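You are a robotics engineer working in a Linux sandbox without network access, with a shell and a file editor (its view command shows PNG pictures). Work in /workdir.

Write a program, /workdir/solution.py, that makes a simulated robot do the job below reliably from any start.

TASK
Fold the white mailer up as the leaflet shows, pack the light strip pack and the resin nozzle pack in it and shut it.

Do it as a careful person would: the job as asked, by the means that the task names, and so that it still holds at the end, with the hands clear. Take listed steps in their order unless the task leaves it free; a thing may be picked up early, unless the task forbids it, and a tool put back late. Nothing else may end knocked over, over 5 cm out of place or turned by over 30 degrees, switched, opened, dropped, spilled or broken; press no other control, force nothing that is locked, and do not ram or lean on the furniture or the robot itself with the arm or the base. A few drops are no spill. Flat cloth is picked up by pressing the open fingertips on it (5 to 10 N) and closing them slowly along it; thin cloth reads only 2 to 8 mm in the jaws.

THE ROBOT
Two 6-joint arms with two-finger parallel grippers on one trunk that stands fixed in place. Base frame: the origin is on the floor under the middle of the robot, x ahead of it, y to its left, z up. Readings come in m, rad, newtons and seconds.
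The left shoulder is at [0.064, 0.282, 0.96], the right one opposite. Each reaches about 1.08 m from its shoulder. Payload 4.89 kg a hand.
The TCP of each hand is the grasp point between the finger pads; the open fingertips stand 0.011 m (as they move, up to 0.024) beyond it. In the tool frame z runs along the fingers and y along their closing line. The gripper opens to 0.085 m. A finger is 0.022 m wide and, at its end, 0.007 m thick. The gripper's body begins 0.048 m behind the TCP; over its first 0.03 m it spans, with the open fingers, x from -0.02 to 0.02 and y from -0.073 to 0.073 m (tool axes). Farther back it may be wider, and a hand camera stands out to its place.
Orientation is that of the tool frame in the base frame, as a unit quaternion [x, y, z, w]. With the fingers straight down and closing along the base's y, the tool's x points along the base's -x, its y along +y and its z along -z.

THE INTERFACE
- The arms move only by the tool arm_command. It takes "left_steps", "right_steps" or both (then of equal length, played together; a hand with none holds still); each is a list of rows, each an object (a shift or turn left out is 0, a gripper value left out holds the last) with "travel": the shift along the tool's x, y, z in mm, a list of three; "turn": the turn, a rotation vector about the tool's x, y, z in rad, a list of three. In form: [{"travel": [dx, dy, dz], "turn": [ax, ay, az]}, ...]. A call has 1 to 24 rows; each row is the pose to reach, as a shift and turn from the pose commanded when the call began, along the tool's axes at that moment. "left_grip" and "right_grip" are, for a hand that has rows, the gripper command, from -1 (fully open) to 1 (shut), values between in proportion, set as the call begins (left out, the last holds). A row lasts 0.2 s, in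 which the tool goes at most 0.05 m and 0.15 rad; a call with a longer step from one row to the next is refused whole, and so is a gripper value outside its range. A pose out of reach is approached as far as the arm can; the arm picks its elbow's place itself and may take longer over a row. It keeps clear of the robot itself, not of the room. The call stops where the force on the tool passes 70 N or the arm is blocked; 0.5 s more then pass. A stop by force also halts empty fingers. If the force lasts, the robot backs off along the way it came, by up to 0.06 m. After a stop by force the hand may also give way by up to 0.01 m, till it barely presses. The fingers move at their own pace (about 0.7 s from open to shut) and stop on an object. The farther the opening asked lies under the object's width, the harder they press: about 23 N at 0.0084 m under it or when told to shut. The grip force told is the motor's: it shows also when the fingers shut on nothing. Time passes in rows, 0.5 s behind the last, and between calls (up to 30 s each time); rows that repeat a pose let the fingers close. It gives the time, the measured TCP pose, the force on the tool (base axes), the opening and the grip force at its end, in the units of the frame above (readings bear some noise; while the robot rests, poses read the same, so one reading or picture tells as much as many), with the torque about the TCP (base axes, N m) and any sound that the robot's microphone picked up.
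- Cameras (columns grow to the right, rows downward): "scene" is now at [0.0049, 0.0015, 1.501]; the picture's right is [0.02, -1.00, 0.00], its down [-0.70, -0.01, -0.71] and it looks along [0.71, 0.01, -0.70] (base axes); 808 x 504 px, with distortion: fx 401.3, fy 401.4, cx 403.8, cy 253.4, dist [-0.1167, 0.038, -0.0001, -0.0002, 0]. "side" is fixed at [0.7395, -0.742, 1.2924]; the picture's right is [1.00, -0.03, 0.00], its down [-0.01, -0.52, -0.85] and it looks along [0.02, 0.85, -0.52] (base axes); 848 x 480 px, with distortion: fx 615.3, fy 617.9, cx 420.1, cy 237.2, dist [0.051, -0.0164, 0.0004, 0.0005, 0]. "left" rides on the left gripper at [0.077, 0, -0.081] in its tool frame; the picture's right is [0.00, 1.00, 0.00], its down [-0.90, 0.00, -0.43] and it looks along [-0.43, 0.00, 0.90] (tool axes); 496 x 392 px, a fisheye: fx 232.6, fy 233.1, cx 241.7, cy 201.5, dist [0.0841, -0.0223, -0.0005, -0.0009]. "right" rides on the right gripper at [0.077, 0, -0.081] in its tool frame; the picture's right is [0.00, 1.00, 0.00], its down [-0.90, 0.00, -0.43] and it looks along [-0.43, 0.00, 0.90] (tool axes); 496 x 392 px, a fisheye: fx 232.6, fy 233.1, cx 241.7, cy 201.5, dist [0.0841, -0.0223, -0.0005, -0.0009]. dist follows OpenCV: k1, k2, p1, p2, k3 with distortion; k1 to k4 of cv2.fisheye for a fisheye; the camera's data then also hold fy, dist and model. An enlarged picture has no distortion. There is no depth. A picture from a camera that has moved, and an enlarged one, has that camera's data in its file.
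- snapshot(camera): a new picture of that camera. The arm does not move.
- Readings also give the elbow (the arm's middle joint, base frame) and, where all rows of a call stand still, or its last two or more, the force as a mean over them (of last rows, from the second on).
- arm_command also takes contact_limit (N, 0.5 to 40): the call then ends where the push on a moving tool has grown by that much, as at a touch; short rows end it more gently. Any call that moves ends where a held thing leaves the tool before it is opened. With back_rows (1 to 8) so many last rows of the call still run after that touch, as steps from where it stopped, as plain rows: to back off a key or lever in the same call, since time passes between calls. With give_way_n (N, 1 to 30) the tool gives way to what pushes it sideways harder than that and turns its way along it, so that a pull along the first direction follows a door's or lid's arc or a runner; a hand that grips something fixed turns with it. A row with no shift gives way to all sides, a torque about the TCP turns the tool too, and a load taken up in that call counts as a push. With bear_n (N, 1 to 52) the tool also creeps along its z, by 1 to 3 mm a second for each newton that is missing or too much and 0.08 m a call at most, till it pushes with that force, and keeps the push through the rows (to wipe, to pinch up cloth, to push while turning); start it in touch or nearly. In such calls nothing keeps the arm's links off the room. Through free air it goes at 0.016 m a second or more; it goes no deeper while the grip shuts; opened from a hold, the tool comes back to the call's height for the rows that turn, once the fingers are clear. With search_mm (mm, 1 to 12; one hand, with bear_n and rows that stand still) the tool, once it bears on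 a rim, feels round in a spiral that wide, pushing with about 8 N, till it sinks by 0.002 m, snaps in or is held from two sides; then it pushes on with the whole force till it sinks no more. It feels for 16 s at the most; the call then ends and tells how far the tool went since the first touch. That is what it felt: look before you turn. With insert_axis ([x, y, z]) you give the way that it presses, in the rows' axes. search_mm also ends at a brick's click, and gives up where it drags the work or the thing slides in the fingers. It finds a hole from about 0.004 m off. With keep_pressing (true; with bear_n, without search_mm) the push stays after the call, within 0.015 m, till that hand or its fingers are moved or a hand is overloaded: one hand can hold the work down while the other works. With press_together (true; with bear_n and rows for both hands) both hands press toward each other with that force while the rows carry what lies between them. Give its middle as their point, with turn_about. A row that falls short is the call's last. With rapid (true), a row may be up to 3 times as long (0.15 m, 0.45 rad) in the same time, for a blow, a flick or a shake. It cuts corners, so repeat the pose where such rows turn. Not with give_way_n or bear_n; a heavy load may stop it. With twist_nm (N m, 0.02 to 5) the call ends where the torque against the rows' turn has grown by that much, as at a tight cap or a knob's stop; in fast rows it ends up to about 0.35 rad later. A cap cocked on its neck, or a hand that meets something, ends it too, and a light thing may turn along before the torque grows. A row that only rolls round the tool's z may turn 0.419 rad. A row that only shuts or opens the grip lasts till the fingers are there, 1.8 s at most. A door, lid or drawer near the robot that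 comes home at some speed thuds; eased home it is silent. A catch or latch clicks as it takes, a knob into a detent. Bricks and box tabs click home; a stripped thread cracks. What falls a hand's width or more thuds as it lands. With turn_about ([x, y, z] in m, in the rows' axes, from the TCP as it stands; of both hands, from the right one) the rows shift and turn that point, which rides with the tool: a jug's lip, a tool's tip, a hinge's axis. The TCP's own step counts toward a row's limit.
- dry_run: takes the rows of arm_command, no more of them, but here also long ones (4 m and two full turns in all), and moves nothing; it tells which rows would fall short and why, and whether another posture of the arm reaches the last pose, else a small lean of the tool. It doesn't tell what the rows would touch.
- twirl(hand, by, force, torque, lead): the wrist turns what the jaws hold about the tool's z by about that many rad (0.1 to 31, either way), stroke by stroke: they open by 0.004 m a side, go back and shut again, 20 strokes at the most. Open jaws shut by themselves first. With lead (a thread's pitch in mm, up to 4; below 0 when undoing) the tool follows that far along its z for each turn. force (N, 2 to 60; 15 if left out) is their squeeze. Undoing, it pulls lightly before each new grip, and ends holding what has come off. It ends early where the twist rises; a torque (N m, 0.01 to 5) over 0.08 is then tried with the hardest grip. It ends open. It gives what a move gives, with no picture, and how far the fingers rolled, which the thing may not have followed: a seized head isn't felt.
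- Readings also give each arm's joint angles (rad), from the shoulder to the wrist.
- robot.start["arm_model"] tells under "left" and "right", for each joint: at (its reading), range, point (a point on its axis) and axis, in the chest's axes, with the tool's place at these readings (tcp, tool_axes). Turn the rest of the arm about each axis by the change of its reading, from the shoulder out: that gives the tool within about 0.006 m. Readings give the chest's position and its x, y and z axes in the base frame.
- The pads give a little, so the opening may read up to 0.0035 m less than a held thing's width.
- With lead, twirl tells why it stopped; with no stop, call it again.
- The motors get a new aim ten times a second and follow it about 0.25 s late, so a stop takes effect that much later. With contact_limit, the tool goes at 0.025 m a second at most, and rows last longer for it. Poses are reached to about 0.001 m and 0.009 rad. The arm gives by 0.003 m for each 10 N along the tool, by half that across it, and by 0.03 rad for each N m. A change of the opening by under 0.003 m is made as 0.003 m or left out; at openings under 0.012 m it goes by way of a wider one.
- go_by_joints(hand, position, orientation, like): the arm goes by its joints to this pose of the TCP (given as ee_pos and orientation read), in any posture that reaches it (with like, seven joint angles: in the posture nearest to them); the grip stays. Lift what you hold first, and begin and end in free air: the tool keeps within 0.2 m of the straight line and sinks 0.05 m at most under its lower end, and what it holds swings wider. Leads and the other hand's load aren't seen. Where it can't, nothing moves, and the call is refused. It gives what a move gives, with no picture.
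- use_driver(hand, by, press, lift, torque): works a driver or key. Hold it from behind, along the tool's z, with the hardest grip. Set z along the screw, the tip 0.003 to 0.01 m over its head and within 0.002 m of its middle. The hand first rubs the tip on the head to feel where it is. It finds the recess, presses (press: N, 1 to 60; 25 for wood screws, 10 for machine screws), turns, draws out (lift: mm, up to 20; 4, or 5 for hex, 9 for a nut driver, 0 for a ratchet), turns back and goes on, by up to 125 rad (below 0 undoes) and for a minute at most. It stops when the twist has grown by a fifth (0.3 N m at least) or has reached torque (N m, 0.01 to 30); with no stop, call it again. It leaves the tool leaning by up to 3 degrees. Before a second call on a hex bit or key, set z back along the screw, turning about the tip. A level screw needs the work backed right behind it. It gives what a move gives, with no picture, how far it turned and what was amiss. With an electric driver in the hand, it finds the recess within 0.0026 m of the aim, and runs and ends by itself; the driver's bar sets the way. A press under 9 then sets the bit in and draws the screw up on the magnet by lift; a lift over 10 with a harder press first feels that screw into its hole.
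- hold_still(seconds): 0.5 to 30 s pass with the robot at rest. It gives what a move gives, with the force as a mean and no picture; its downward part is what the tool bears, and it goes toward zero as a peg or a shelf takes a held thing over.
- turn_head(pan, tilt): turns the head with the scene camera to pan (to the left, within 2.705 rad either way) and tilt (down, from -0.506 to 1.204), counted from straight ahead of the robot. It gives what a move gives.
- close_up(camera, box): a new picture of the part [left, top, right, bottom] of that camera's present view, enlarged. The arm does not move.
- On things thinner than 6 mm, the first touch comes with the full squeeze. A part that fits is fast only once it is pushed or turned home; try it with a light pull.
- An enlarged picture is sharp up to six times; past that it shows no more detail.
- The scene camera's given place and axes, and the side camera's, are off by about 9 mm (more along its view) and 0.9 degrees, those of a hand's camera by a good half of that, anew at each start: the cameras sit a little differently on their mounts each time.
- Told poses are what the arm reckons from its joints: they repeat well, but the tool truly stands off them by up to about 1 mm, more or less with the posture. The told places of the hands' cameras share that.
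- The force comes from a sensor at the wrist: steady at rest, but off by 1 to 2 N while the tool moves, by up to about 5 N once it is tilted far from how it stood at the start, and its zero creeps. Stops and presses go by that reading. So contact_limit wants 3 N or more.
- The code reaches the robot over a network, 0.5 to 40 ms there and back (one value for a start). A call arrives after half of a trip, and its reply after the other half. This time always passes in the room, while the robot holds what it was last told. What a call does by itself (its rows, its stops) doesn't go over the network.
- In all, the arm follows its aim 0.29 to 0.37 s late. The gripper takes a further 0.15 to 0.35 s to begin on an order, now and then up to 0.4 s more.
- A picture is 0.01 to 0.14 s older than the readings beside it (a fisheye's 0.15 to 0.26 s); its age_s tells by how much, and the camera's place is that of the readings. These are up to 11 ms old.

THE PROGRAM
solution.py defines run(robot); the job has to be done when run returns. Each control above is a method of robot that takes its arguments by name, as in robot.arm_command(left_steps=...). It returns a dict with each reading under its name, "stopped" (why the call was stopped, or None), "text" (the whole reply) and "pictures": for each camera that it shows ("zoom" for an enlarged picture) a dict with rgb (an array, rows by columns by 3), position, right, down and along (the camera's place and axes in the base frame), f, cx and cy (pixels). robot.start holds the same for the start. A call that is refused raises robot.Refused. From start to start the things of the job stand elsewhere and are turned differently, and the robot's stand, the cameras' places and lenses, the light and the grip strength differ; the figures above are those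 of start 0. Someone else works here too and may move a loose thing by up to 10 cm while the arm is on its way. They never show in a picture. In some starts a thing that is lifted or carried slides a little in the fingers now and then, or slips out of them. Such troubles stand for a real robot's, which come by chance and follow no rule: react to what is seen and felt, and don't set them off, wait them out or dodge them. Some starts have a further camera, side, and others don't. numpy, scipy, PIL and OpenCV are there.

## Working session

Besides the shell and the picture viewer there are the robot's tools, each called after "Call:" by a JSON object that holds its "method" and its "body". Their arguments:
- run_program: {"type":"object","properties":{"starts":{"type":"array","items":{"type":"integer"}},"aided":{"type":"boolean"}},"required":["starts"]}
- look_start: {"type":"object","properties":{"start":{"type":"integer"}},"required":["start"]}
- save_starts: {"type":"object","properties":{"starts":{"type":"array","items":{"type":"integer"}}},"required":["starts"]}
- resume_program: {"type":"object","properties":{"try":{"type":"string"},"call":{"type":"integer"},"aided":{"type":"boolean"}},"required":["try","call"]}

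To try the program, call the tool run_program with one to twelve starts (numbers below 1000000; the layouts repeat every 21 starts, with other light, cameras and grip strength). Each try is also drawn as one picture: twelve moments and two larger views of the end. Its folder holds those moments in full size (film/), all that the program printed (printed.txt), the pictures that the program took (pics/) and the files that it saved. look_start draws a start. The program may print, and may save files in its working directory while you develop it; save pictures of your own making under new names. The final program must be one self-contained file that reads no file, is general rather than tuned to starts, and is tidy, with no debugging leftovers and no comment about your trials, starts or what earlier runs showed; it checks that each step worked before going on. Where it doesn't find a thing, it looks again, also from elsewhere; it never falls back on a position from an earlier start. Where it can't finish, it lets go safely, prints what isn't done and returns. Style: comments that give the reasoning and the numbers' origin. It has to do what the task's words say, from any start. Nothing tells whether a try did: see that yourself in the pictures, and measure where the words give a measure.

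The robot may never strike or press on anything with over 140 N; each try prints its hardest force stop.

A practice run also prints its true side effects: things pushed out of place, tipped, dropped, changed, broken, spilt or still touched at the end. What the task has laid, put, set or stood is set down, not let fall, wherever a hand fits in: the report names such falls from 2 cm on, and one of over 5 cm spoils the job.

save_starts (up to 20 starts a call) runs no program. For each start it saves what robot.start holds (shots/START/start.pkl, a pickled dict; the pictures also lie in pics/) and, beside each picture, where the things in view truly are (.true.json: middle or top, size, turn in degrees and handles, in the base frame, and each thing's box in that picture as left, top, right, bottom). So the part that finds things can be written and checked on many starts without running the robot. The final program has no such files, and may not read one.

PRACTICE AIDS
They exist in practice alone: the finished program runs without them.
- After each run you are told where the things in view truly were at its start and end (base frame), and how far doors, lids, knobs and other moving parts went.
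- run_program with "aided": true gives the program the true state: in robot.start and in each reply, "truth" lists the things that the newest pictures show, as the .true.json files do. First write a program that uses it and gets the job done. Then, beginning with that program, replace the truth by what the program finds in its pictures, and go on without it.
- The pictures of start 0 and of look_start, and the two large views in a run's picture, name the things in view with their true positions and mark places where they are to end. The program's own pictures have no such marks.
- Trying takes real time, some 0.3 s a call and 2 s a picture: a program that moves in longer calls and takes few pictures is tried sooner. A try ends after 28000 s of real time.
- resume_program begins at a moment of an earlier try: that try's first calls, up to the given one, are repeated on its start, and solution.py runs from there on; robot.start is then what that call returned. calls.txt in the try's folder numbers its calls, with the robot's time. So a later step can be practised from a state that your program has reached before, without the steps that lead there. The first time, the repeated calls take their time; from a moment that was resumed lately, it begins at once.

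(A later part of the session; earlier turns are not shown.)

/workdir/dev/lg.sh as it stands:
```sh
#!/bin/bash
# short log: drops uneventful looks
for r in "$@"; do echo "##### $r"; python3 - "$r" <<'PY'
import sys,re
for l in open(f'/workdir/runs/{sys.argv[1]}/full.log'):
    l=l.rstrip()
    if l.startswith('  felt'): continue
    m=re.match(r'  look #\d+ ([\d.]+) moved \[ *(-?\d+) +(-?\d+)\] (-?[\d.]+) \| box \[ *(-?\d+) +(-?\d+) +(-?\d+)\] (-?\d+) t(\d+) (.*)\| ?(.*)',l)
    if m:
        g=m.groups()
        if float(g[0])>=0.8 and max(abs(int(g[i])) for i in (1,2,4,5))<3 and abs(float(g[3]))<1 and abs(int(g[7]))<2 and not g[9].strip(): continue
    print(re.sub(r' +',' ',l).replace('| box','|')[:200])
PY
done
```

Call:
{"method": "run_program", "body": {"starts": [3,10,13,16], "aided": true}}

```text
start 3: the program ran to its end; ended at 1010 s after 496 calls; force stops 0; side effects: none; picture: runs/056_start3/film.png
truly, at the start (base frame, m): white mailer middle [0.764, -0.078, 0.731], turned -68.0 degrees; light strip pack middle [0.959, -0.217, 0.738], turned -127.0 degrees; white mailer inside top [0.767, -0.076, 0.733], turned -68.0 degrees; resin nozzle pack middle [0.935, -0.358, 0.738], turned 127.0 degrees; white mailer left inner wall middle [0.696, 0.092, 0.731], turned to 0.0 degrees (shut 90.0, open 0.0); white mailer left front ear middle [0.647, -0.007, 0.731], turned to -0.0 degrees (shut 90.0, open 0.0); white mailer left wall top middle [0.708, 0.062, 0.731], turned to 0.0 degrees (shut 90.0, open 0.0); water bottle middle [0.41, -0.75, 0.976], turned -180.0 degrees; white mailer left outer wall middle [0.72, 0.032, 0.731], turned to -0.0 degrees (shut 90.0, open 0.0); white mailer left back ear middle [0.8, 0.053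, 0.731], turned to 0.0 degrees (shut 90.0, open 0.0); white mailer right front ear middle [0.727, -0.209, 0.731], turned to -0.0 degrees (shut 90.0, open 0.0); white mailer front wall middle [0.686, -0.109, 0.731], turned to 0.0 degrees (shut 90.0, open 0.0)
truly, at the end (base frame, m): white mailer middle [0.711, -0.002, 0.731], turned -89.0 degrees; light strip pack middle [0.718, -0.048, 0.741], turned -180.0 degrees; white mailer inside top [0.715, -0.002, 0.733], turned -89.0 degrees; resin nozzle pack middle [0.714, 0.018, 0.741], turned -179.0 degrees; water bottle middle [0.41, -0.75, 0.976], turned -180.0 degrees; blue polish bottle middle [0.72, 0.675, 0.767], turned -90.0 degrees; duster middle [0.886, 0.416, 0.746], its own corners [[0.841, 0.52, 0.733], [0.936, 0.46, 0.733], [0.829, 0.322, 0.733], [0.911, 0.412, 0.747]], 27% lying open
truly, parts that move: white mailer left inner wall turns from 90 (shut) to 0 (open) degrees: 0 at the start, 0 to 111.5 on the way, 90.4 at the end; white mailer left front ear turns from 90 (shut) to 0 (open) degrees: -0 at the start, -21.1 to 148.2 on the way, 89.5 at the end; white mailer left wall top turns from 90 (shut) to 0 (open) degrees: 0 at the start, -0.2 to 90.3 on the way, 88.9 at the end; white mailer left outer wall turns from 90 (shut) to 0 (open) degrees: -0 at the start, -0 to 92.1 on the way, 89.5 at the end; white mailer left back ear turns from 90 (shut) to 0 (open) degrees: 0 at the start, -16.9 to 145 on the way, 89.5 at the end; white mailer right front ear turns from 90 (shut) to 0 (open) degrees: -0 at the start, -21.1 to 147.7 on the way, 89.5 at the end; white mailer front wall turns from 90 (shut) to 0 (open) degrees: 0 at the start, 0 to 143.9 on the way, 89.3 at the end; white mailer right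 outer wall turns from 90 (shut) to 0 (open) degrees: -0 at the start, -0 to 90.4 on the way, 89.5 at the end
While trying to fold and lock the right wall: the right wall has not locked.
share light strip pack 0.0
share resin nozzle pack 0.0
share light strip pack 0.096
share resin nozzle pack 0.0
share light strip pack 0.097
share resin nozzle pack 0.107
The mailer is folded, packed and shut.

start 10: the program ran to its end; ended at 73 s after 54 calls; force stops 0; side effects: none; picture: runs/056_start10/film.png
truly, at the start (base frame, m): white mailer middle [0.736, 0.091, 0.731], turned -92.0 degrees; light strip pack middle [0.675, -0.221, 0.738], turned 55.0 degrees; white mailer inside top [0.74, 0.091, 0.733], turned -92.0 degrees; resin nozzle pack middle [0.89, -0.333, 0.738], turned 32.0 degrees; water bottle cap middle [0.36, -0.7, 1.051], turned 180.0 degrees; water bottle middle [0.36, -0.7, 0.976], turned 180.0 degrees; rinsing glass middle [0.36, -0.84, 0.938], turned 180.0 degrees; white mailer left front ear middle [0.658, 0.203, 0.731], turned to -0.0 degrees (shut 90.0, open 0.0); white mailer front wall middle [0.653, 0.094, 0.731], turned to -0.0 degrees (shut 90.0, open 0.0); white mailer left outer wall middle [0.741, 0.209, 0.732], turned to 1.1 degrees (shut 90.0, open 0.0); white mailer left wall top middle [0.742, 0.242, 0.733], turned to 0.0 degrees (shut 90.0, open 0.0); white mailer left inner wall middle [0.743, 0.274, 0.733], turned to 0.0 degrees (shut 90.0, open 0.0); white mailer left back ear middle [0.822, 0.196, 0.731], turned to 0.0 degrees (shut 90.0, open 0.0); white mailer right front ear middle [0.65, -0.015, 0.732], turned to 0.0 degrees (shut 90.0, open 0.0); white mailer back wall middle [0.82, 0.088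, 0.731], turned to -0.0 degrees (shut 90.0, open 0.0); paint drawer middle [0.32, -0.757, 0.698], slid to 0.0 (shut 0.0, open 0.33)
truly, at the end (base frame, m): white mailer middle [0.736, 0.091, 0.731], turned -92.0 degrees; light strip pack middle [0.675, -0.221, 0.738], turned 55.0 degrees; white mailer inside top [0.74, 0.091, 0.733], turned -92.0 degrees; resin nozzle pack middle [0.89, -0.333, 0.738], turned 32.0 degrees; water bottle middle [0.36, -0.7, 0.976], turned 180.0 degrees; blue polish bottle middle [0.67, 0.725, 0.767], turned -90.0 degrees; white paint jar middle [0.48, -0.71, 0.69], turned -105.0 degrees; duster middle [0.836, 0.465, 0.746], its own corners [[0.791, 0.57, 0.733], [0.886, 0.509, 0.733], [0.779, 0.371, 0.733], [0.861, 0.462, 0.747]], 27% lying open; white mailer left inner wall middle [0.743, 0.274, 0.733], turned to 0.0 degrees (shut 90.0, open 0.0); white mailer left front ear middle [0.658, 0.203, 0.731], turned to -0.0 degrees (shut 90.0, open 0.0); white mailer left wall top middle [0.742, 0.242, 0.733], turned to 0.0 degrees (shut 90.0, open 0.0); white mailer left outer wall middle [0.741, 0.209, 0.732], turned to 1.1 degrees (shut 90.0, open 0.0)
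truly, parts that move: white mailer left front ear turns from 90 (shut) to 0 (open) degrees: -0 at the start, -0 to -0 on the way, -0 at the end; white mailer front wall turns from 90 (shut) to 0 (open) degrees: -0 at the start, -0 to -0 on the way, -0 at the end; white mailer left outer wall turns from 90 (shut) to 0 (open) degrees: 1.1 at the start, 1.1 to 1.1 on the way, 1.1 at the end; white mailer left wall top turns from 90 (shut) to 0 (open) degrees: 0 at the start, 0 to 0 on the way, 0 at the end; white mailer left inner wall turns from 90 (shut) to 0 (open) degrees: 0 at the start, 0 to 0 on the way, 0 at the end; white mailer left back ear turns from 90 (shut) to 0 (open) degrees: 0 at the start, 0 to 0 on the way, 0 at the end; white mailer right front ear turns from 90 (shut) to 0 (open) degrees: 0 at the start, 0 to 0 on the way, 0 at the end; white mailer back wall turns from 90 (shut) to 0 (open) degrees: -0 at the start, -0 to -0 on the way, -0 at the end
While trying to lay the blank at the table's edge: the mailer has been moved.
While trying to lay the blank at the table's edge: the mailer has been moved.
While trying to lay the blank at the table's edge: the mailer has been moved.

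start 13: the program ran to its end; ended at 1063 s after 537 calls; force stops 0; side effects: mailer left side is still touched; mailer left roll is still touched; picture: runs/056_start13/film.png
truly, at the start (base frame, m): white mailer middle [0.785, -0.01, 0.731], turned 9.0 degrees; light strip pack middle [0.705, -0.226, 0.738], turned 163.0 degrees; white mailer inside top [0.785, -0.006, 0.733], turned 9.0 degrees; resin nozzle pack middle [0.882, -0.208, 0.738], turned -29.0 degrees; white mailer left lid wing middle [0.663, 0.139, 0.731], turned to 0.0 degrees (shut 90.0, open 0.0); white mailer tuck flap middle [0.748, 0.231, 0.731], turned to -0.0 degrees (shut 90.0, open 0.0); white mailer lid middle [0.76, 0.153, 0.731], turned to -0.0 degrees (shut 90.0, open 0.0); white mailer left back ear middle [0.665, 0.055, 0.731], turned to 0.0 degrees (shut 90.0, open 0.0); white mailer back wall middle [0.773, 0.073, 0.731], turned to -0.0 degrees (shut 90.0, open 0.0); white mailer left front ear middle [0.69, -0.108, 0.731], turned to -0.0 degrees (shut 90.0, open 0.0); white mailer left inner wall middle [0.604, -0.038, 0.731], turned to -0.0 degrees (shut 90.0, open 0.0); white mailer left wall top middle [0.636, -0.033, 0.731], turned to -0.0 degrees (shut 90.0, open 0.0); white mailer left outer wall middle [0.669, -0.028, 0.731], turned to -0.0 degrees (shut 90.0, open 0.0); white mailer right lid wing middle [0.858, 0.169, 0.731], turned to 0.0 degrees (shut 90.0, open 0.0); white mailer right back ear middle [0.88, 0.087, 0.731], turned to 0.0 degrees (shut 90.0, open 0.0); white mailer front wall middle [0.798, -0.092, 0.731], turned to 0.0 degrees (shut 90.0, open 0.0)
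truly, at the end (base frame, m): white mailer middle [0.702, 0.047, 0.731], turned -90.0 degrees; light strip pack middle [0.703, 0.002, 0.741], turned -180.0 degrees; white mailer inside top [0.706, 0.047, 0.733], turned -90.0 degrees; resin nozzle pack middle [0.702, 0.067, 0.741], turned 1.0 degrees; white mailer left wall top middle [0.701, 0.131, 0.791], turned to 87.3 degrees (shut 90.0, open 0.0); white mailer left outer wall middle [0.701, 0.135, 0.761], turned to 90.4 degrees (shut 90.0, open 0.0); white mailer left lid wing middle [0.702, 0.123, 0.767], turned to 91.4 degrees (shut 90.0, open 0.0); white mailer left inner wall middle [0.701, 0.128, 0.762], turned to 92.0 degrees (shut 90.0, open 0.0); white mailer left front ear middle [0.671, 0.131, 0.76], turned to 90.0 degrees (shut 90.0, open 0.0); white mailer left back ear middle [0.731, 0.132, 0.759], turned to 90.0 degrees (shut 90.0, open 0.0); white mailer front wall middle [0.647, 0.046, 0.761], turned to 89.3 degrees (shut 90.0, open 0.0); white mailer tuck flap middle [0.65, 0.046, 0.76], turned to 88.3 degrees (shut 90.0, open 0.0); white mailer lid middle [0.702, 0.047, 0.788], turned to 91.2 degrees (shut 90.0, open 0.0); white mailer right front ear middle [0.671, -0.039, 0.76], turned to 89.5 degrees (shut 90.0, open 0.0); white mailer right wall top middle [0.702, -0.038, 0.791], turned to 90.2 degrees (shut 90.0, open 0.0); white mailer back wall middle [0.755, 0.047, 0.761], turned to 91.0 degrees (shut 90.0, open 0.0)
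truly, parts that move: white mailer left lid wing turns from 90 (shut) to 0 (open) degrees: 0 at the start, 0 to 153.1 on the way, 91.4 at the end; white mailer tuck flap turns from 90 (shut) to 0 (open) degrees: -0 at the start, -0 to 118.4 on the way, 88.3 at the end; white mailer lid turns from 90 (shut) to 0 (open) degrees: -0 at the start, -25.2 to 91.3 on the way, 91.2 at the end; white mailer left back ear turns from 90 (shut) to 0 (open) degrees: 0 at the start, -14.6 to 147.3 on the way, 90 at the end; white mailer back wall turns from 90 (shut) to 0 (open) degrees: -0 at the start, -0 to 143.1 on the way, 91 at the end; white mailer left front ear turns from 90 (shut) to 0 (open) degrees: -0 at the start, -18.5 to 146.7 on the way, 90 at the end; white mailer left inner wall turns from 90 (shut) to 0 (open) degrees: -0 at the start, -0 to 119.9 on the way, 92 at the end; white mailer left wall top turns from 90 (shut) to 0 (open) degrees: -0 at the start, -0.2 to 88.8 on the way, 87.3 at the end
share light strip pack 0.0
share resin nozzle pack 0.0
share light strip pack 0.098
share resin nozzle pack 0.0
share light strip pack 0.098
share resin nozzle pack 0.111
While trying to shut the lid: the lid is not shut.
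While trying to shut the lid: the tuck flap is not in the jaws.
While trying to shut the lid: the tuck flap is not in the jaws.

start 16: the program ran to its end; ended at 1027 s after 516 calls; force stops 0; side effects: none; picture: runs/056_start16/film.png
truly, at the start (base frame, m): white mailer middle [0.758, 0.005, 0.731], turned -81.0 degrees; light strip pack middle [0.686, -0.293, 0.738], turned 96.0 degrees; white mailer inside top [0.762, 0.006, 0.733], turned -81.0 degrees; resin nozzle pack middle [0.797, -0.3, 0.738], turned -63.0 degrees; white mailer left inner wall middle [0.729, 0.186, 0.731], turned to 0.0 degrees (shut 90.0, open 0.0); white mailer left wall top middle [0.734, 0.154, 0.731], turned to 0.0 degrees (shut 90.0, open 0.0); white mailer left front ear middle [0.66, 0.099, 0.731], turned to -0.0 degrees (shut 90.0, open 0.0); white mailer left outer wall middle [0.739, 0.122, 0.731], turned to -0.0 degrees (shut 90.0, open 0.0); white mailer left back ear middle [0.822, 0.125, 0.731], turned to 0.0 degrees (shut 90.0, open 0.0); white mailer front wall middle [0.676, -0.008, 0.731], turned to 0.0 degrees (shut 90.0, open 0.0); white mailer left lid wing middle [0.906, 0.129, 0.731], turned to 0.0 degrees (shut 90.0, open 0.0); duster middle [0.836, 0.466, 0.746], its own corners [[0.791, 0.57, 0.733], [0.886, 0.51, 0.733], [0.779, 0.372, 0.733], [0.861, 0.462, 0.747]], 27% lying open; white mailer back wall middle [0.841, 0.018, 0.731], turned to -0.0 degrees (shut 90.0, open 0.0); white mailer right front ear middle [0.694, -0.115, 0.731], turned to -0.0 degrees (shut 90.0, open 0.0); white mailer right inner wall middle [0.787, -0.176, 0.731], turned to 0.0 degrees (shut 90.0, open 0.0); white mailer right wall top middle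 [0.782, -0.144, 0.731], turned to 0.0 degrees (shut 90.0, open 0.0)
truly, at the end (base frame, m): white mailer middle [0.705, 0.045, 0.731], turned -90.0 degrees; light strip pack middle [0.704, 0.0, 0.741], turned -1.0 degrees; white mailer inside top [0.709, 0.045, 0.733], turned -90.0 degrees; resin nozzle pack middle [0.705, 0.065, 0.741], turned 0.0 degrees; water bottle middle [0.36, -0.7, 0.976], turned -180.0 degrees; blue polish bottle middle [0.67, 0.725, 0.767], turned -90.0 degrees; white paint jar middle [0.48, -0.71, 0.69], turned -105.0 degrees; duster middle [0.836, 0.466, 0.746], its own corners [[0.791, 0.57, 0.733], [0.886, 0.51, 0.733], [0.779, 0.372, 0.733], [0.861, 0.462, 0.747]], 27% lying open; white mailer left wall top middle [0.706, 0.13, 0.791], turned to 88.1 degrees (shut 90.0, open 0.0); white mailer left front ear middle [0.675, 0.13, 0.76], turned to 89.5 degrees (shut 90.0, open 0.0)
truly, parts that move: white mailer left inner wall turns from 90 (shut) to 0 (open) degrees: 0 at the start, 0 to 114.2 on the way, 91.2 at the end; white mailer left wall top turns from 90 (shut) to 0 (open) degrees: 0 at the start, -0.2 to 89.6 on the way, 88.1 at the end; white mailer left front ear turns from 90 (shut) to 0 (open) degrees: -0 at the start, -22.5 to 146.2 on the way, 89.5 at the end; white mailer left outer wall turns from 90 (shut) to 0 (open) degrees: -0 at the start, -0 to 92.2 on the way, 89.5 at the end; white mailer left back ear turns from 90 (shut) to 0 (open) degrees: 0 at the start, -17.4 to 148.7 on the way, 89.5 at the end; white mailer front wall turns from 90 (shut) to 0 (open) degrees: 0 at the start, 0 to 144.4 on the way, 89.5 at the end; white mailer left lid wing turns from 90 (shut) to 0 (open) degrees: 0 at the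 start, 0 to 156.5 on the way, 93.4 at the end; white mailer back wall turns from 90 (shut) to 0 (open) degrees: -0 at the start, -0 to 143.9 on the way, 90.9 at the end
share light strip pack 0.0
share resin nozzle pack 0.0
share light strip pack 0.099
share resin nozzle pack 0.0
share light strip pack 0.099
share resin nozzle pack 0.109
The mailer is folded, packed and shut.
```

```bash
cd /workdir && dev/lg.sh 056_start3 056_start10
```

```text
##### 056_start3
== lay the blank at the table's edge #0 t=0 real 0
 look #15 0.98 moved [0 0] 0.2 | [-10 -14 1] 1 t0 |
 calibrated [763.5 -77.8 727.6 291.5] [-0.03, -0.17, -0.25, 6.46, 1.8, 2.41, -0.06, 0.14, -0.87, -4.77, 11.39, -9.3] ['0.91', '0.92', '0.92', '0.98'] box [0 0 3] 0 t0
 light strip pack #22 true [201. 131. 10.] 31 t0 ['0.7 [200.4 130.7] 31']
 grip 47.7 2.7: #26 t=33 [199 133 9] F [ 1 -1 0] w48 box [0 0 3] 0 t0
 look #47 0.99 moved [4 1] -0.2 | [0 0 4] 0 t0 |
 look #59 0.99 moved [ 0 -3] -0.5 | [0 0 4] -0 t0 |
 calibrated [660.9 0.5 728.7 269.5] [0.04, -0.01, -0.39, 5.47, 2.74, 1.52, 0.09, 0.16, -1.05, -5.53, 13.5, -9.86] ['0.88', '0.90', '0.97', '0.99'] box [-1 0 2] -0 t0
== fold the front and back walls #83 t=129 real 160 {'left': 237, 'front': 639, 'right': -442, 'back': 1087}
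 base up: #95 t=152 [ 33 3 141] F [ 5 -3 -1] w0 box [ 0 38 54] 1 t72 back=71 front=8
 look #106 0.99 moved [1 0] 0.4 | [0 0 2] 0 t0 back=31 front=1 | back:31/31
 over 152.1 145.8: #112 t=190 [ 30 -27 30] F [ 2 -8 8] w0 box [0 1 2] -1 t0 front=143 Lfe=-18 Rfe=-18
 look #116 0.87 moved [0 1] -0.3 | [0 0 2] -1 t0 front=86 Rfe=-9 Lfe=-9 | front:85/86 Rfe:-1/-9 Lfe:-1/-9
 over 148.1 145.9: #132 t=243 [45 7 44] F [4 4 7] w0 box [0 0 2] -1 t0 Rbe=-11 back=142 Lbe=-11 lid=8
 look #136 0.87 moved [ 0 -1] -0.2 | [0 0 3] -0 t0 Lbe=-6 Rbe=-6 back=85 lid=1 | back:85/85 Lfe:-2/-9 Lbe:-0/-6
== fold the right ears #139 t=268 real 389
 look #154 0.97 moved [0 0] 0.1 | [0 0 3] -0 t0 Rbe=86 | Rbe:86/86
 look #163 0.97 moved [0 1] 0.2 | [0 0 3] -1 t0 Rfe=86 | Rfe:89/86
== fold the left ears #166 t=331 real 484
 look #182 0.97 moved [0 0] -0.0 | [0 0 3] -1 t0 Lbe=85 | Lbe:85/85
 look #191 0.97 moved [0 1] -0.2 | [0 1 3] -0 t0 Lfe=87 | Lfe:87/87
== fold and lock the left wall #194 t=400 real 604
 look #197 0.96 moved [0 0] -0.0 | [0 0 3] -0 t0 front=81 back=81 |
 side up: #208 t=423 [ 94 -16 88] F [0 2 1] w0 box [0 5 2] -3 t0 Lin=4 Ltop=7 Lfe=90 Lout=90 Lbe=90
 look #211 0.97 moved [0 5] -3.0 | [0 0 2] -0 t0 Lin=1 Ltop=1 Lfe=87 | Lout:48/nan
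 rolled: #217 [70. 18.4 38.4] F [-1 3 4] w40.3 g1.4 out 91.4 top 74.1 in 57.6 tab [36.8 21.6] fe 98 be 98 front 81.1 back 80.7
 touch: #223 [83.8 18. 15. ] F [-2 3 0] w12.7 g1.8 out 89.8 top 68.0 in 108.4 tab [78. 3.9] fe 90 be 90 front 81.4 back 81.4
 bear: #226 [85. 18. 13.2] F [ 0 0 22] w9.9 g1.8 out 90.0 top 75.8 in 103.5 tab [80.7 2.8] fe 90 be 90 front 82.4 back 82.4
 #227 ['heard: click, click']
 lid back: #233 t=472 [ 46 93 127] F [ 3 -2 2] w0 box [1 0 2] -0 t0 Lin=91 Ltop=90 Lfe=90 lid=-27 back=84 front=88
== fold and lock the right wall #238 t=481 real 745
 look #242 0.94 moved [0 0] 0.0 | [0 0 2] 0 t0 lid=-11 back=88 |
 side up: #261 t=530 [ 94 -17 87] F [ 5 0 -1] w0 box [-1 4 2] 3 t0 Rin=3 Rtop=5 Rfe=90 Rout=90 Rbe=90
 look #264 0.96 moved [-1 4] 2.7 | [0 0 2] 0 t0 Rin=1 Rfe=86 Rbe=86 | Rout:47/nan
 rolled: #270 [69.6 17.3 39. ] F [1 1 3] w40.3 g0.4 out 90.4 top 99.5 in 28.2 tab [34.3 22.6] fe 90 be 90 front 88.1 back 88.0
 touch: #275 [81.8 17. 22.9] F [-3 0 1] w15.5 g7.0 out 89.3 top 73.0 in 99.6 tab [73.9 3.8] fe 89 be 89 front 88.1 back 88.0
 bear: #278 [83.3 16.4 13.4] F [ 1 -3 21] w11.5 g5.2 out 89.8 top 69.9 in 107.8 tab [79.3 3.6] fe 90 be 90 front 88.1 back 88.0
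 bear: #284 [83.6 16.9 12.8] F [ 2 -2 30] w10.9 g5.2 out 89.8 top 69.6 in 108.8 tab [80. 3.6] fe 90 be 90 front 88.2 back 88.0
 open: #286 [83.2 16.6 12.2] F [ 2 -3 32] w13.3 g0.0 out 89.8 top 70.3 in 107.9 tab [79.8 3.5] fe 90 be 90 front 88.2 back 88.0
 bear: #290 [83.5 17.3 12.4] F [ 3 -2 37] w10.9 g3.5 out 89.8 top 69.7 in 108.6 tab [79.9 3.6] fe 90 be 90 front 88.2 back 88.0
 open: #292 [82.9 16. 11.9] F [ 2 -4 40] w13.6 g0.1 out 89.8 top 70.6 in 107.6 tab [79.7 3.5] fe 90 be 90 front 88.2 back 88.0
 bear: #296 [83.3 17.4 11.8] F [ 1 -1 42] w11.2 g3.4 out 89.8 top 69.8 in 108.4 tab [79.8 3.6] fe 90 be 90 front 88.2 back 88.0
 open: #298 [82.9 15.8 11.5] F [ 2 -5 46] w13.6 g0.0 out 89.8 top 70.7 in 107.4 tab [79.6 3.5] fe 90 be 90 front 88.2 back 88.0
 look #302 0.92 moved [0 0] 0.3 | [-1 1 2] -0 t0 Rtop=70 Rin=108 Rbe=90 Rfe=90 | front:88/nan back:88/nan Rout:89/90 Rtop:90/70 Rin:90/108
TROUBLE the right wall has not locked ['side_wall:1234']
 trouble: #303 t=617 [194 7 128] F [0 0 0] w36 box [-1 1 2] -0 t0
== fold and lock the right wall #308 t=631 real 965
 rolled: #329 [71.2 17.2 36.5] F [1 0 0] w40.0 g0.1 out 89.7 top 69.6 in 107.8 tab [79. 3.6] fe 90 be 90 front 88.2 back 88.1
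 touch: #336 [83. 17.6 15.8] F [-4 0 0] w13.3 g2.4 out 89.7 top 69.6 in 106.4 tab [77.5 3.7] fe 90 be 90 front 88.2 back 88.1
 #338 ['heard: click, click']
 bear: #340 [84.7 18. 11.2] F [ 2 -4 24] w9.6 g2.3 out 89.7 top 89.8 in 90.6 tab [81.6 1.2] fe 90 be 90 front 89.1 back 88.8
 look #346 0.92 moved [0 0] 0.5 | [-1 0 2] 0 t0 Rtop=89 Rin=90 | front:89/nan back:90/nan Rout:89/90
== pack the light strip pack #346 t=698 real 1084
 light strip pack #363 true [352. 113. 9.] -0 t0 ['0.5 [352.9 113.4] 0']
 grip 48.0 3.3: #367 t=732 [353 117 9] F [0 0 1] w48 box [0 0 2] -0 t0
 light strip pack #371 true [175. -12. 34.] -0 t0 ['0.6 [175.4 -11.9] -1']
 light strip pack #379 true [20. 2. 12.] -0 t0 ['2.8 [19.5 6.9] 0']
== pack the resin nozzle pack #382 t=753 real 1157
 resin nozzle pack #395 true [360. 237. 9.] -53 t0 ['0.6 [359.8 236.7] -53']
 resin nozzle pack #398 true [360. 237. 9.] -53 t0 ['0.5 [361.2 236.2] -53']
 grip 48.0 3.7: #402 t=778 [363 239 9] F [-1 0 1] w48 box [1 0 2] -0 t0 back=89
 resin nozzle pack #406 true [175. -11. 34.] -0 t0 ['1.1 [174.1 -11. ] 2']
 resin nozzle pack #414 true [-20. 2. 12.] -0 t0 ['1.6 [-19.3 4. ] 0']
== fold the lid's right wing #417 t=802 real 1221
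 look #424 0.91 moved [1 7] 0.4 | [-1 0 2] 0 t0 tuck=4 lid=0 back=91 | lid:-0/0 tuck:5/4
 wing over: #430 t=830 [ 41 26 115] F [ 5 -2 0] w0 box [-1 0 2] -1 t0 Rwing=153
 look #434 0.89 moved [0 0] -0.0 | [-1 0 2] 0 t0 Rwing=92 | Rwing:99/92
== fold the lid's left wing #437 t=853 real 1325
 look #438 0.92 moved [0 0] 0.0 | [-1 1 2] 0 t0 lid=-5 tuck=2 | lid:-6/-5 tuck:3/2 Rwing:99/91
 look #445 0.88 moved [0 7] 0.1 | [0 1 2] 0 t0 tuck=4 lid=1 front=90 | lid:-0/1 tuck:5/4 Rwing:99/91
 wing over: #450 t=884 [ 41 26 114] F [-1 1 1] w0 box [0 0 2] 0 t0 Lwing=153
 look #454 0.87 moved [0 0] 0.1 | [0 0 2] 0 t0 Lwing=91 | Rwing:99/91 Lwing:99/91
== shut the lid #457 t=908 real 1439
 look #458 0.90 moved [0 0] -0.0 | [0 0 2] 0 t0 lid=-4 tuck=2 | lid:-4/-4 tuck:-1/2 Rwing:99/91 Lwing:99/91
 look #468 0.85 moved [0 0] 0.0 | [-1 1 2] 0 t0 tuck=7 lid=-2 | lid:-4/-2 tuck:5/7 Rwing:99/91 Lwing:99/91
 tuck bent: #470 t=937 [ 21 71 160] F [ 5 3 12] w3 box [-1 1 2] 0 t0 tuck=107 lid=-18 back=89
 tuck rests: #475 t=954 [ 20 25 208] F [0 0 1] w24 box [-1 1 2] 0 t0 tuck=54 lid=-8
 tuck down: #479 t=962 [ -2 25 146] F [ 1 -1 6] w34 box [-1 1 2] 0 t0 tuck=116 lid=16 back=91
 lid 68: #482 t=968 [ -2 -32 78] F [0 0 3] w36 box [-1 1 2] 0 t0 tuck=105 lid=68
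 lid 86: #486 t=974 [ 0 -36 69] F [-1 0 3] w34 box [0 1 2] 0 t0 lid=84 tuck=95
END #496 real 1634
##### 056_start10
== lay the blank at the table's edge #0 t=0 real 0
 look #15 0.85 moved [3 0] 0.0 | [ 0 -13 1] 0 t0 |
TROUBLE the mailer has been moved ['lay_out:1087', 'calibrate:815']
 trouble: #16 t=22 [ 589 -184 249] F [0 0 0] w85 box [ 0 -13 1] 0 t0
== lay the blank at the table's edge #20 t=28 real 28
 look #34 0.87 moved [3 0] 0.1 | [ 0 -13 1] 0 t0 |
TROUBLE the mailer has been moved ['lay_out:1087', 'calibrate:815']
 trouble: #35 t=47 [ 589 -183 249] F [0 0 0] w85 box [ 0 -13 1] 0 t0
== lay the blank at the table's edge #39 t=54 real 54
 look #53 0.87 moved [3 0] 0.0 | [ 0 -13 1] 0 t0 |
TROUBLE the mailer has been moved ['lay_out:1087', 'calibrate:815']
 trouble: #54 t=73 [ 589 -184 249] F [0 0 0] w85 box [ 0 -13 1] 0 t0
END #54 real 76
```

```bash
cd /workdir && dev/lg.sh 056_start13 056_start16 | grep -v "over 1\|wing over\|side up\|base up\|pack #\|ears #\|Rbe:8\|Lbe:8\|grip 4"
```

```text
##### 056_start13
== lay the blank at the table's edge #0 t=0 real 0
 look #15 0.99 moved [0 0] -0.1 | [15 1 1] 1 t0 |
 calibrated [784.1 -10.2 731.3 8.4] [0.45, -0.27, 0.67, 2.87, 5.29, -3.85, 0.28, 0.23, -0.45, -7.54, -6.62, -1.77] ['0.96', '0.91', '0.95', '0.99'] box [1 0 0] 1 t0
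 look #72 0.99 moved [ 7 -20] 10.6 | [1 1 1] 1 t0 |
 look #87 0.98 moved [ 4 -1] 0.7 | [0 1 1] 0 t0 |
 look #101 0.98 moved [ 2 -3] -1.4 | [1 0 1] 0 t0 |
 look #114 0.98 moved [5 2] -1.4 | [0 0 1] 0 t0 |
 look #127 0.98 moved [6 1] -1.0 | [0 0 0] 0 t0 |
 calibrated [613.8 42.2 730. -90.8] [0.53, -0.16, 0.44, 2.54, 5.17, -2.44, 0.84, -0.08, -0.54, -2.35, 4.64, 4.38] ['0.93', '0.91', '0.97', '0.99'] box [0 0 1] -0 t0
== fold the front and back walls #139 t=230 real 344 {'left': 287, 'front': 591, 'right': -396, 'back': 1057}
 look #161 0.99 moved [1 0] 0.3 | [0 0 1] -0 t0 back=31 front=1 | back:31/31
 look #172 0.89 moved [0 2] -0.5 | [0 0 1] -0 t0 front=85 Rfe=-8 Lfe=-8 | front:85/85 Rfe:-2/-8 Lfe:-1/-8
 look #192 0.94 moved [ 0 -1] -0.2 | [0 0 2] 0 t0 Lbe=-1 Rbe=-1 back=84 lid=1 | back:85/84
 look #210 0.94 moved [0 0] -0.0 | [0 0 2] 0 t0 Rbe=86 | Rbe:94/86
 look #219 0.93 moved [0 0] 0.1 | [0 1 2] 0 t0 Rfe=85 | Rfe:88/85 Rbe:94/86
 look #247 0.95 moved [0 1] -0.2 | [0 0 2] 0 t0 Lfe=86 | Rbe:94/86 Lfe:86/86
== fold and lock the left wall #250 t=496 real 770
 look #254 0.97 moved [0 0] -0.0 | [0 0 2] 0 t0 front=81 back=78 | Rbe:94/86
 look #276 0.96 moved [0 5] -3.1 | [0 0 1] 0 t0 Lin=1 Ltop=1 Lfe=86 | Rbe:94/86 Lout:48/nan
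 rolled: #282 [69.5 17.4 37.1] F [2 0 5] w40.5 g1.9 out 91.8 top 65.4 in 66.8 tab [37.3 21.9] fe 99 be 99 front 80.0 back 78.4
 touch: #288 [83.1 17.5 15.3] F [0 2 0] w12.7 g2.7 out 90.3 top 55.7 in 119.9 tab [77.9 5.2] fe 90 be 90 front 80.5 back 80.3
 bear: #291 [84.5 17.8 14.2] F [ 4 -1 23] w9.1 g7.4 out 90.3 top 62.6 in 117.1 tab [81.7 4.3] fe 90 be 90 front 81.2 back 81.2
 ears down: #297 t=587 [86 9 21] F [1 0 2] w3 box [1 0 2] -1 t0 Lin=108 Ltop=73 Rfe=90 Lfe=90 Rbe=90 back=82
 ears down: #298 [83.9 18. 12.7] F [ 4 -2 25] w9.7 g8.8 out 90.2 top 72.7 in 107.5 tab [81.7 3.2] fe 90 be 90 front 82.2 back 82.4
 #301 ['heard: click, click']
 ears off: #302 [83.4 18.2 11.9] F [ 4 -2 23] w9.7 g9.4 out 90.1 top 80.5 in 99.9 tab [81.7 2.2] fe 90 be 90 front 87.6 back 87.6
 lid back: #306 t=601 [ 45 93 128] F [ 0 -2 3] w0 box [1 0 1] 0 t0 Lin=98 Ltop=82 lid=-25 front=88 Rbe=86
 look #311 0.92 moved [2 0] -0.5 | [0 0 1] 1 t0 Ltop=88 Lin=92 Lbe=89 Rfe=85 | front:87/nan back:88/nan lid:-11/nan Rbe:93/86 Lout:89/90
== fold and lock the right wall #311 t=611 real 965
 look #315 0.92 moved [0 0] -0.0 | [0 0 1] 1 t0 lid=-10 back=88 | Rbe:93/86
 look #337 0.93 moved [-1 5] 2.9 | [0 0 1] 0 t0 Rin=1 Rfe=85 Rbe=86 | Rbe:93/86 Rout:47/nan
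 rolled: #343 [70.4 19. 38.7] F [ 1 -1 6] w40.5 g1.2 out 90.4 top 99.5 in 27.5 tab [33.9 23.1] fe 90 be 90 front 88.1 back 88.0
 touch: #349 [83.9 17.8 22.3] F [1 1 2] w12.3 g5.6 out 89.7 top 69.6 in 106.8 tab [77.9 3.7] fe 90 be 90 front 88.1 back 88.0
 #351 ['heard: click, click']
 bear: #353 [85.2 16.8 10.2] F [ 3 -5 22] w9.1 g21.5 out 89.7 top 91.4 in 89.1 tab [81.7 1. ] fe 90 be 90 front 89.2 back 88.3
 look #359 0.91 moved [-1 -1] 0.4 | [0 0 1] -0 t0 Rtop=90 Rin=89 Rbe=90 Rfe=90 | front:89/nan back:90/nan Rout:89/90
 look #363 0.87 moved [0 0] -0.0 | [0 0 1] -0 t0 front=89 |
== fold the lid's right wing #430 t=805 real 1264
 look #437 0.87 moved [0 6] -0.1 | [0 0 1] -0 t0 tuck=4 lid=-0 back=91 | lid:-1/-0 tuck:7/4
 look #447 0.87 moved [0 0] -0.1 | [0 0 1] -0 t0 Rwing=90 | Rwing:90/90
== fold the lid's left wing #450 t=855 real 1371
 look #451 0.92 moved [0 0] 0.1 | [0 0 1] -0 t0 lid=-5 tuck=2 | lid:-6/-5 tuck:3/2
 look #458 0.91 moved [0 6] 0.1 | [0 1 1] -0 t0 tuck=4 lid=0 | lid:-1/0 tuck:6/4
 look #467 0.90 moved [0 0] 0.1 | [0 0 1] -0 t0 Lwing=91 | Lwing:91/91
== shut the lid #470 t=906 real 1481
 look #471 0.92 moved [0 0] -0.0 | [0 0 1] -0 t0 lid=-5 tuck=2 | lid:-6/-5 tuck:3/2
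 look #481 0.87 moved [0 0] -0.0 | [0 1 1] -0 t0 tuck=7 lid=-2 | lid:-2/-2 tuck:3/7
 tuck bent: #483 t=934 [ 20 71 160] F [ 2 0 16] w3 box [0 1 1] -0 t0 tuck=107 lid=-18 back=89
 tuck rests: #488 t=952 [ 20 25 208] F [0 0 3] w24 box [0 1 1] -0 t0 tuck=54 lid=-8
 tuck down: #492 t=960 [ -1 26 143] F [-1 -1 3] w34 box [1 1 1] -0 t0 tuck=118 lid=11 back=91
 lid 68: #495 t=967 [ -1 -31 77] F [0 0 4] w35 box [1 1 1] -0 t0 tuck=109 lid=68
 lid 86: #498 t=972 [ -1 -39 65] F [-1 1 3] w34 box [1 1 1] -0 t0 lid=87 tuck=92
 look #507 0.78 moved [2 0] 0.0 | [0 1 1] -0 t0 | lid:71/nan tuck:-0/nan
TROUBLE the lid is not shut ['close:1417']
 trouble: #508 t=1004 [196 -36 179] F [-1 0 0] w34 box [0 1 1] -0 t0
== shut the lid #513 t=1017 real 1684
 look #514 0.79 moved [0 0] -0.0 | [0 1 1] -0 t0 |
 look #518 0.81 moved [0 0] 0.0 | [-1 0 1] -0 t0 lid=91 tuck=88 | lid:71/91 tuck:-0/88
TROUBLE the tuck flap is not in the jaws ['close:1408', 'hold_tuck:1372', 'pinch:720']
 trouble: #522 t=1034 [ 19 -87 79] F [-1 0 0] w0 box [-1 1 1] -0 t0
== shut the lid #528 t=1046 real 1736
 look #529 0.79 moved [0 0] -0.0 | [-1 1 1] -0 t0 |
TROUBLE the tuck flap is not in the jaws ['close:1408', 'hold_tuck:1372', 'pinch:720']
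 trouble: #537 t=1063 [ 19 -85 78] F [-1 0 0] w0 box [-1 1 1] -0 t0
END #537 real 1769
##### 056_start16
== lay the blank at the table's edge #0 t=0 real 0
 look #15 0.99 moved [ 0 -1] 0.5 | [15 2 1] -0 t0 |
 calibrated [759.7 4.6 731.2 279.3] [0.37, 0.41, -0.01, -1.13, 4.93, 10.48, 0.7, 0.55, -0.11, 2.76, 5.99, 6.88] ['0.87', '0.90', '0.96', '0.99'] box [-1 -2 0] -0 t0
 look #46 0.99 moved [ 1 -5] -2.8 | [-1 -2 0] -0 t0 |
 look #58 0.99 moved [2 2] -1.2 | [-1 -2 0] 0 t0 |
 look #70 0.99 moved [2 0] -1.2 | [-2 -2 1] 0 t0 |
 look #82 0.99 moved [2 2] -1.2 | [-1 -2 0] 0 t0 |
 calibrated [614.9 47.6 729.5 268.7] [0.4, 0.26, 0.06, -0.32, 4.08, 11.64, 0.77, 0.76, -0.06, -1.2, 9.06, 6.8] ['0.93', '0.91', '0.98', '0.99'] box [ 0 -2 2] 0 t0
== fold the front and back walls #94 t=153 real 197 {'left': 287, 'front': 592, 'right': -393, 'back': 1054}
 look #107 0.99 moved [2 1] -1.5 | [ 0 -2 2] -0 t0 |
 look #119 0.99 moved [2 1] -1.7 | [ 0 -1 3] -0 t0 |
 look #131 0.99 moved [3 0] -1.3 | [ 0 -2 2] 0 t0 |
 look #143 0.99 moved [2 1] -2.1 | [ 0 -2 3] 0 t0 |
 look #155 0.99 moved [3 1] -1.2 | [ 0 -1 2] 0 t0 |
 look #176 0.99 moved [0 0] 0.3 | [-1 -2 2] -0 t0 back=31 front=1 | back:31/31
 look #187 0.85 moved [0 2] -0.5 | [ 0 -2 2] 0 t0 front=86 Rfe=-10 Lfe=-10 | front:85/86 Rfe:-1/-10 Lfe:-1/-10
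 look #207 0.82 moved [0 0] -0.2 | [ 0 -2 3] 1 t0 Lbe=-6 Rbe=-6 back=85 lid=1 | back:85/85 Lfe:-2/-10 Lbe:0/-6
 look #225 0.87 moved [0 0] 0.0 | [ 0 -2 3] -0 t0 Rbe=87 | Rfe:-3/-10 Rbe:93/87 Lfe:-2/-10
 look #234 0.89 moved [0 1] 0.2 | [ 0 -2 3] 0 t0 Rfe=86 | Rfe:87/86 Rbe:93/87 Lfe:-3/-10
 look #262 0.95 moved [0 1] -0.2 | [ 0 -2 3] -0 t0 Lfe=86 | Rbe:93/87 Lfe:86/86
== fold and lock the left wall #265 t=526 real 765
 look #269 0.97 moved [0 0] -0.0 | [ 0 -2 3] -0 t0 front=82 back=80 | Rbe:93/87
 look #291 0.97 moved [1 6] -3.5 | [ 0 -1 2] 0 t0 Lin=1 Lfe=86 Ltop=1 | Rbe:94/87 Lout:47/nan
 rolled: #297 [69.5 18. 38.7] F [ 1 -1 3] w40.8 g1.5 out 91.4 top 72.4 in 57.9 tab [35.8 22.9] fe 97 be 98 front 81.0 back 80.1
 touch: #303 [83.8 17.4 14.3] F [-3 -4 -2] w12.7 g1.9 out 89.8 top 66.1 in 110.3 tab [78.1 4.1] fe 90 be 90 front 81.4 back 81.3
 bear: #306 [84.4 17.8 13.2] F [ 1 -3 22] w10.0 g2.1 out 90.0 top 72.3 in 106.9 tab [80.7 3.2] fe 90 be 90 front 82.2 back 82.2
 #308 ['heard: click, click']
 lid back: #313 t=619 [ 46 93 128] F [ 0 -2 3] w0 box [ 1 -2 2] -1 t0 Lin=92 Ltop=89 Lfe=90 lid=-28 back=84 front=88
 look #318 0.91 moved [ 1 -1] -1.0 | [ 0 -2 2] 0 t0 | front:88/nan back:88/nan lid:-12/nan Rbe:92/87 Lout:89/90
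== fold and lock the right wall #318 t=627 real 926
 look #322 0.91 moved [0 0] -0.0 | [ 0 -1 2] 0 t0 lid=-12 back=88 | Rbe:92/87
 look #344 0.94 moved [-1 5] 3.4 | [-1 -2 2] 0 t0 Rin=1 Rfe=86 Rbe=87 | Rbe:93/87 Rout:47/nan
 rolled: #350 [70.6 19. 39.8] F [-1 -1 5] w40.4 g0.7 out 90.4 top 99.6 in 28.6 tab [34.6 22.1] fe 90 be 90 front 88.3 back 88.0
 touch: #355 [83.1 18. 18. ] F [-4 2 2] w13.7 g3.6 out 89.6 top 70.0 in 105.4 tab [76.9 3.8] fe 90 be 90 front 88.3 back 88.0
 #357 ['heard: click, click']
 bear: #359 [84.8 17.9 11.7] F [ 1 -4 23] w9.6 g1.8 out 90.0 top 89.2 in 91.2 tab [81.6 1.2] fe 90 be 90 front 89.3 back 88.8
 look #366 0.91 moved [0 0] 0.1 | [-1 -2 2] 0 t0 Rtop=90 Rin=89 Rbe=90 Rfe=90 | front:89/nan back:90/nan Rout:89/90
== fold the lid's right wing #437 t=825 real 1229
 look #444 0.84 moved [0 7] -0.2 | [ 0 -1 2] 0 t0 tuck=4 lid=0 back=91 | lid:0/0 tuck:6/4
 look #454 0.78 moved [0 0] -0.0 | [-1 -1 2] 0 t0 Rwing=92 | Rwing:93/92
== fold the lid's left wing #457 t=875 real 1331
 look #458 0.84 moved [0 0] 0.1 | [ 0 -1 2] 0 t0 lid=-5 | lid:-5/-5 tuck:3/2
 look #465 0.82 moved [0 6] 0.2 | [ 0 -2 2] 0 t0 lid=-0 front=90 | lid:-1/-0 tuck:6/4
 look #474 0.82 moved [0 0] -0.0 | [ 0 -2 2] 0 t0 Lwing=94 | Lwing:93/94
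== shut the lid #477 t=927 real 1438
 look #478 0.83 moved [0 0] 0.0 | [ 0 -2 2] 0 t0 lid=-5 | lid:-5/-5 tuck:3/2
 look #488 0.80 moved [0 0] -0.0 | [-1 -2 2] 0 t0 tuck=7 lid=-2 | lid:-2/-2 tuck:3/7
 tuck bent: #490 t=954 [ 20 72 160] F [-4 0 15] w3 box [-1 -2 2] 0 t0 tuck=108 lid=-19 back=88
 tuck rests: #495 t=972 [ 20 25 208] F [-1 -1 2] w24 box [ 0 -2 2] -1 t0 tuck=56 back=90 lid=-8
 tuck down: #499 t=979 [ -1 24 146] F [ 1 -1 6] w35 box [ 0 -2 2] -1 t0 tuck=119 lid=16
 lid 68: #502 t=986 [ -1 -32 78] F [-1 1 4] w36 box [ 0 -2 2] -1 t0 tuck=110 lid=69
 lid 86: #506 t=992 [ 0 -36 69] F [0 0 2] w33 box [ 0 -2 2] -1 t0 lid=86 tuck=94
END #516 real 1635
```

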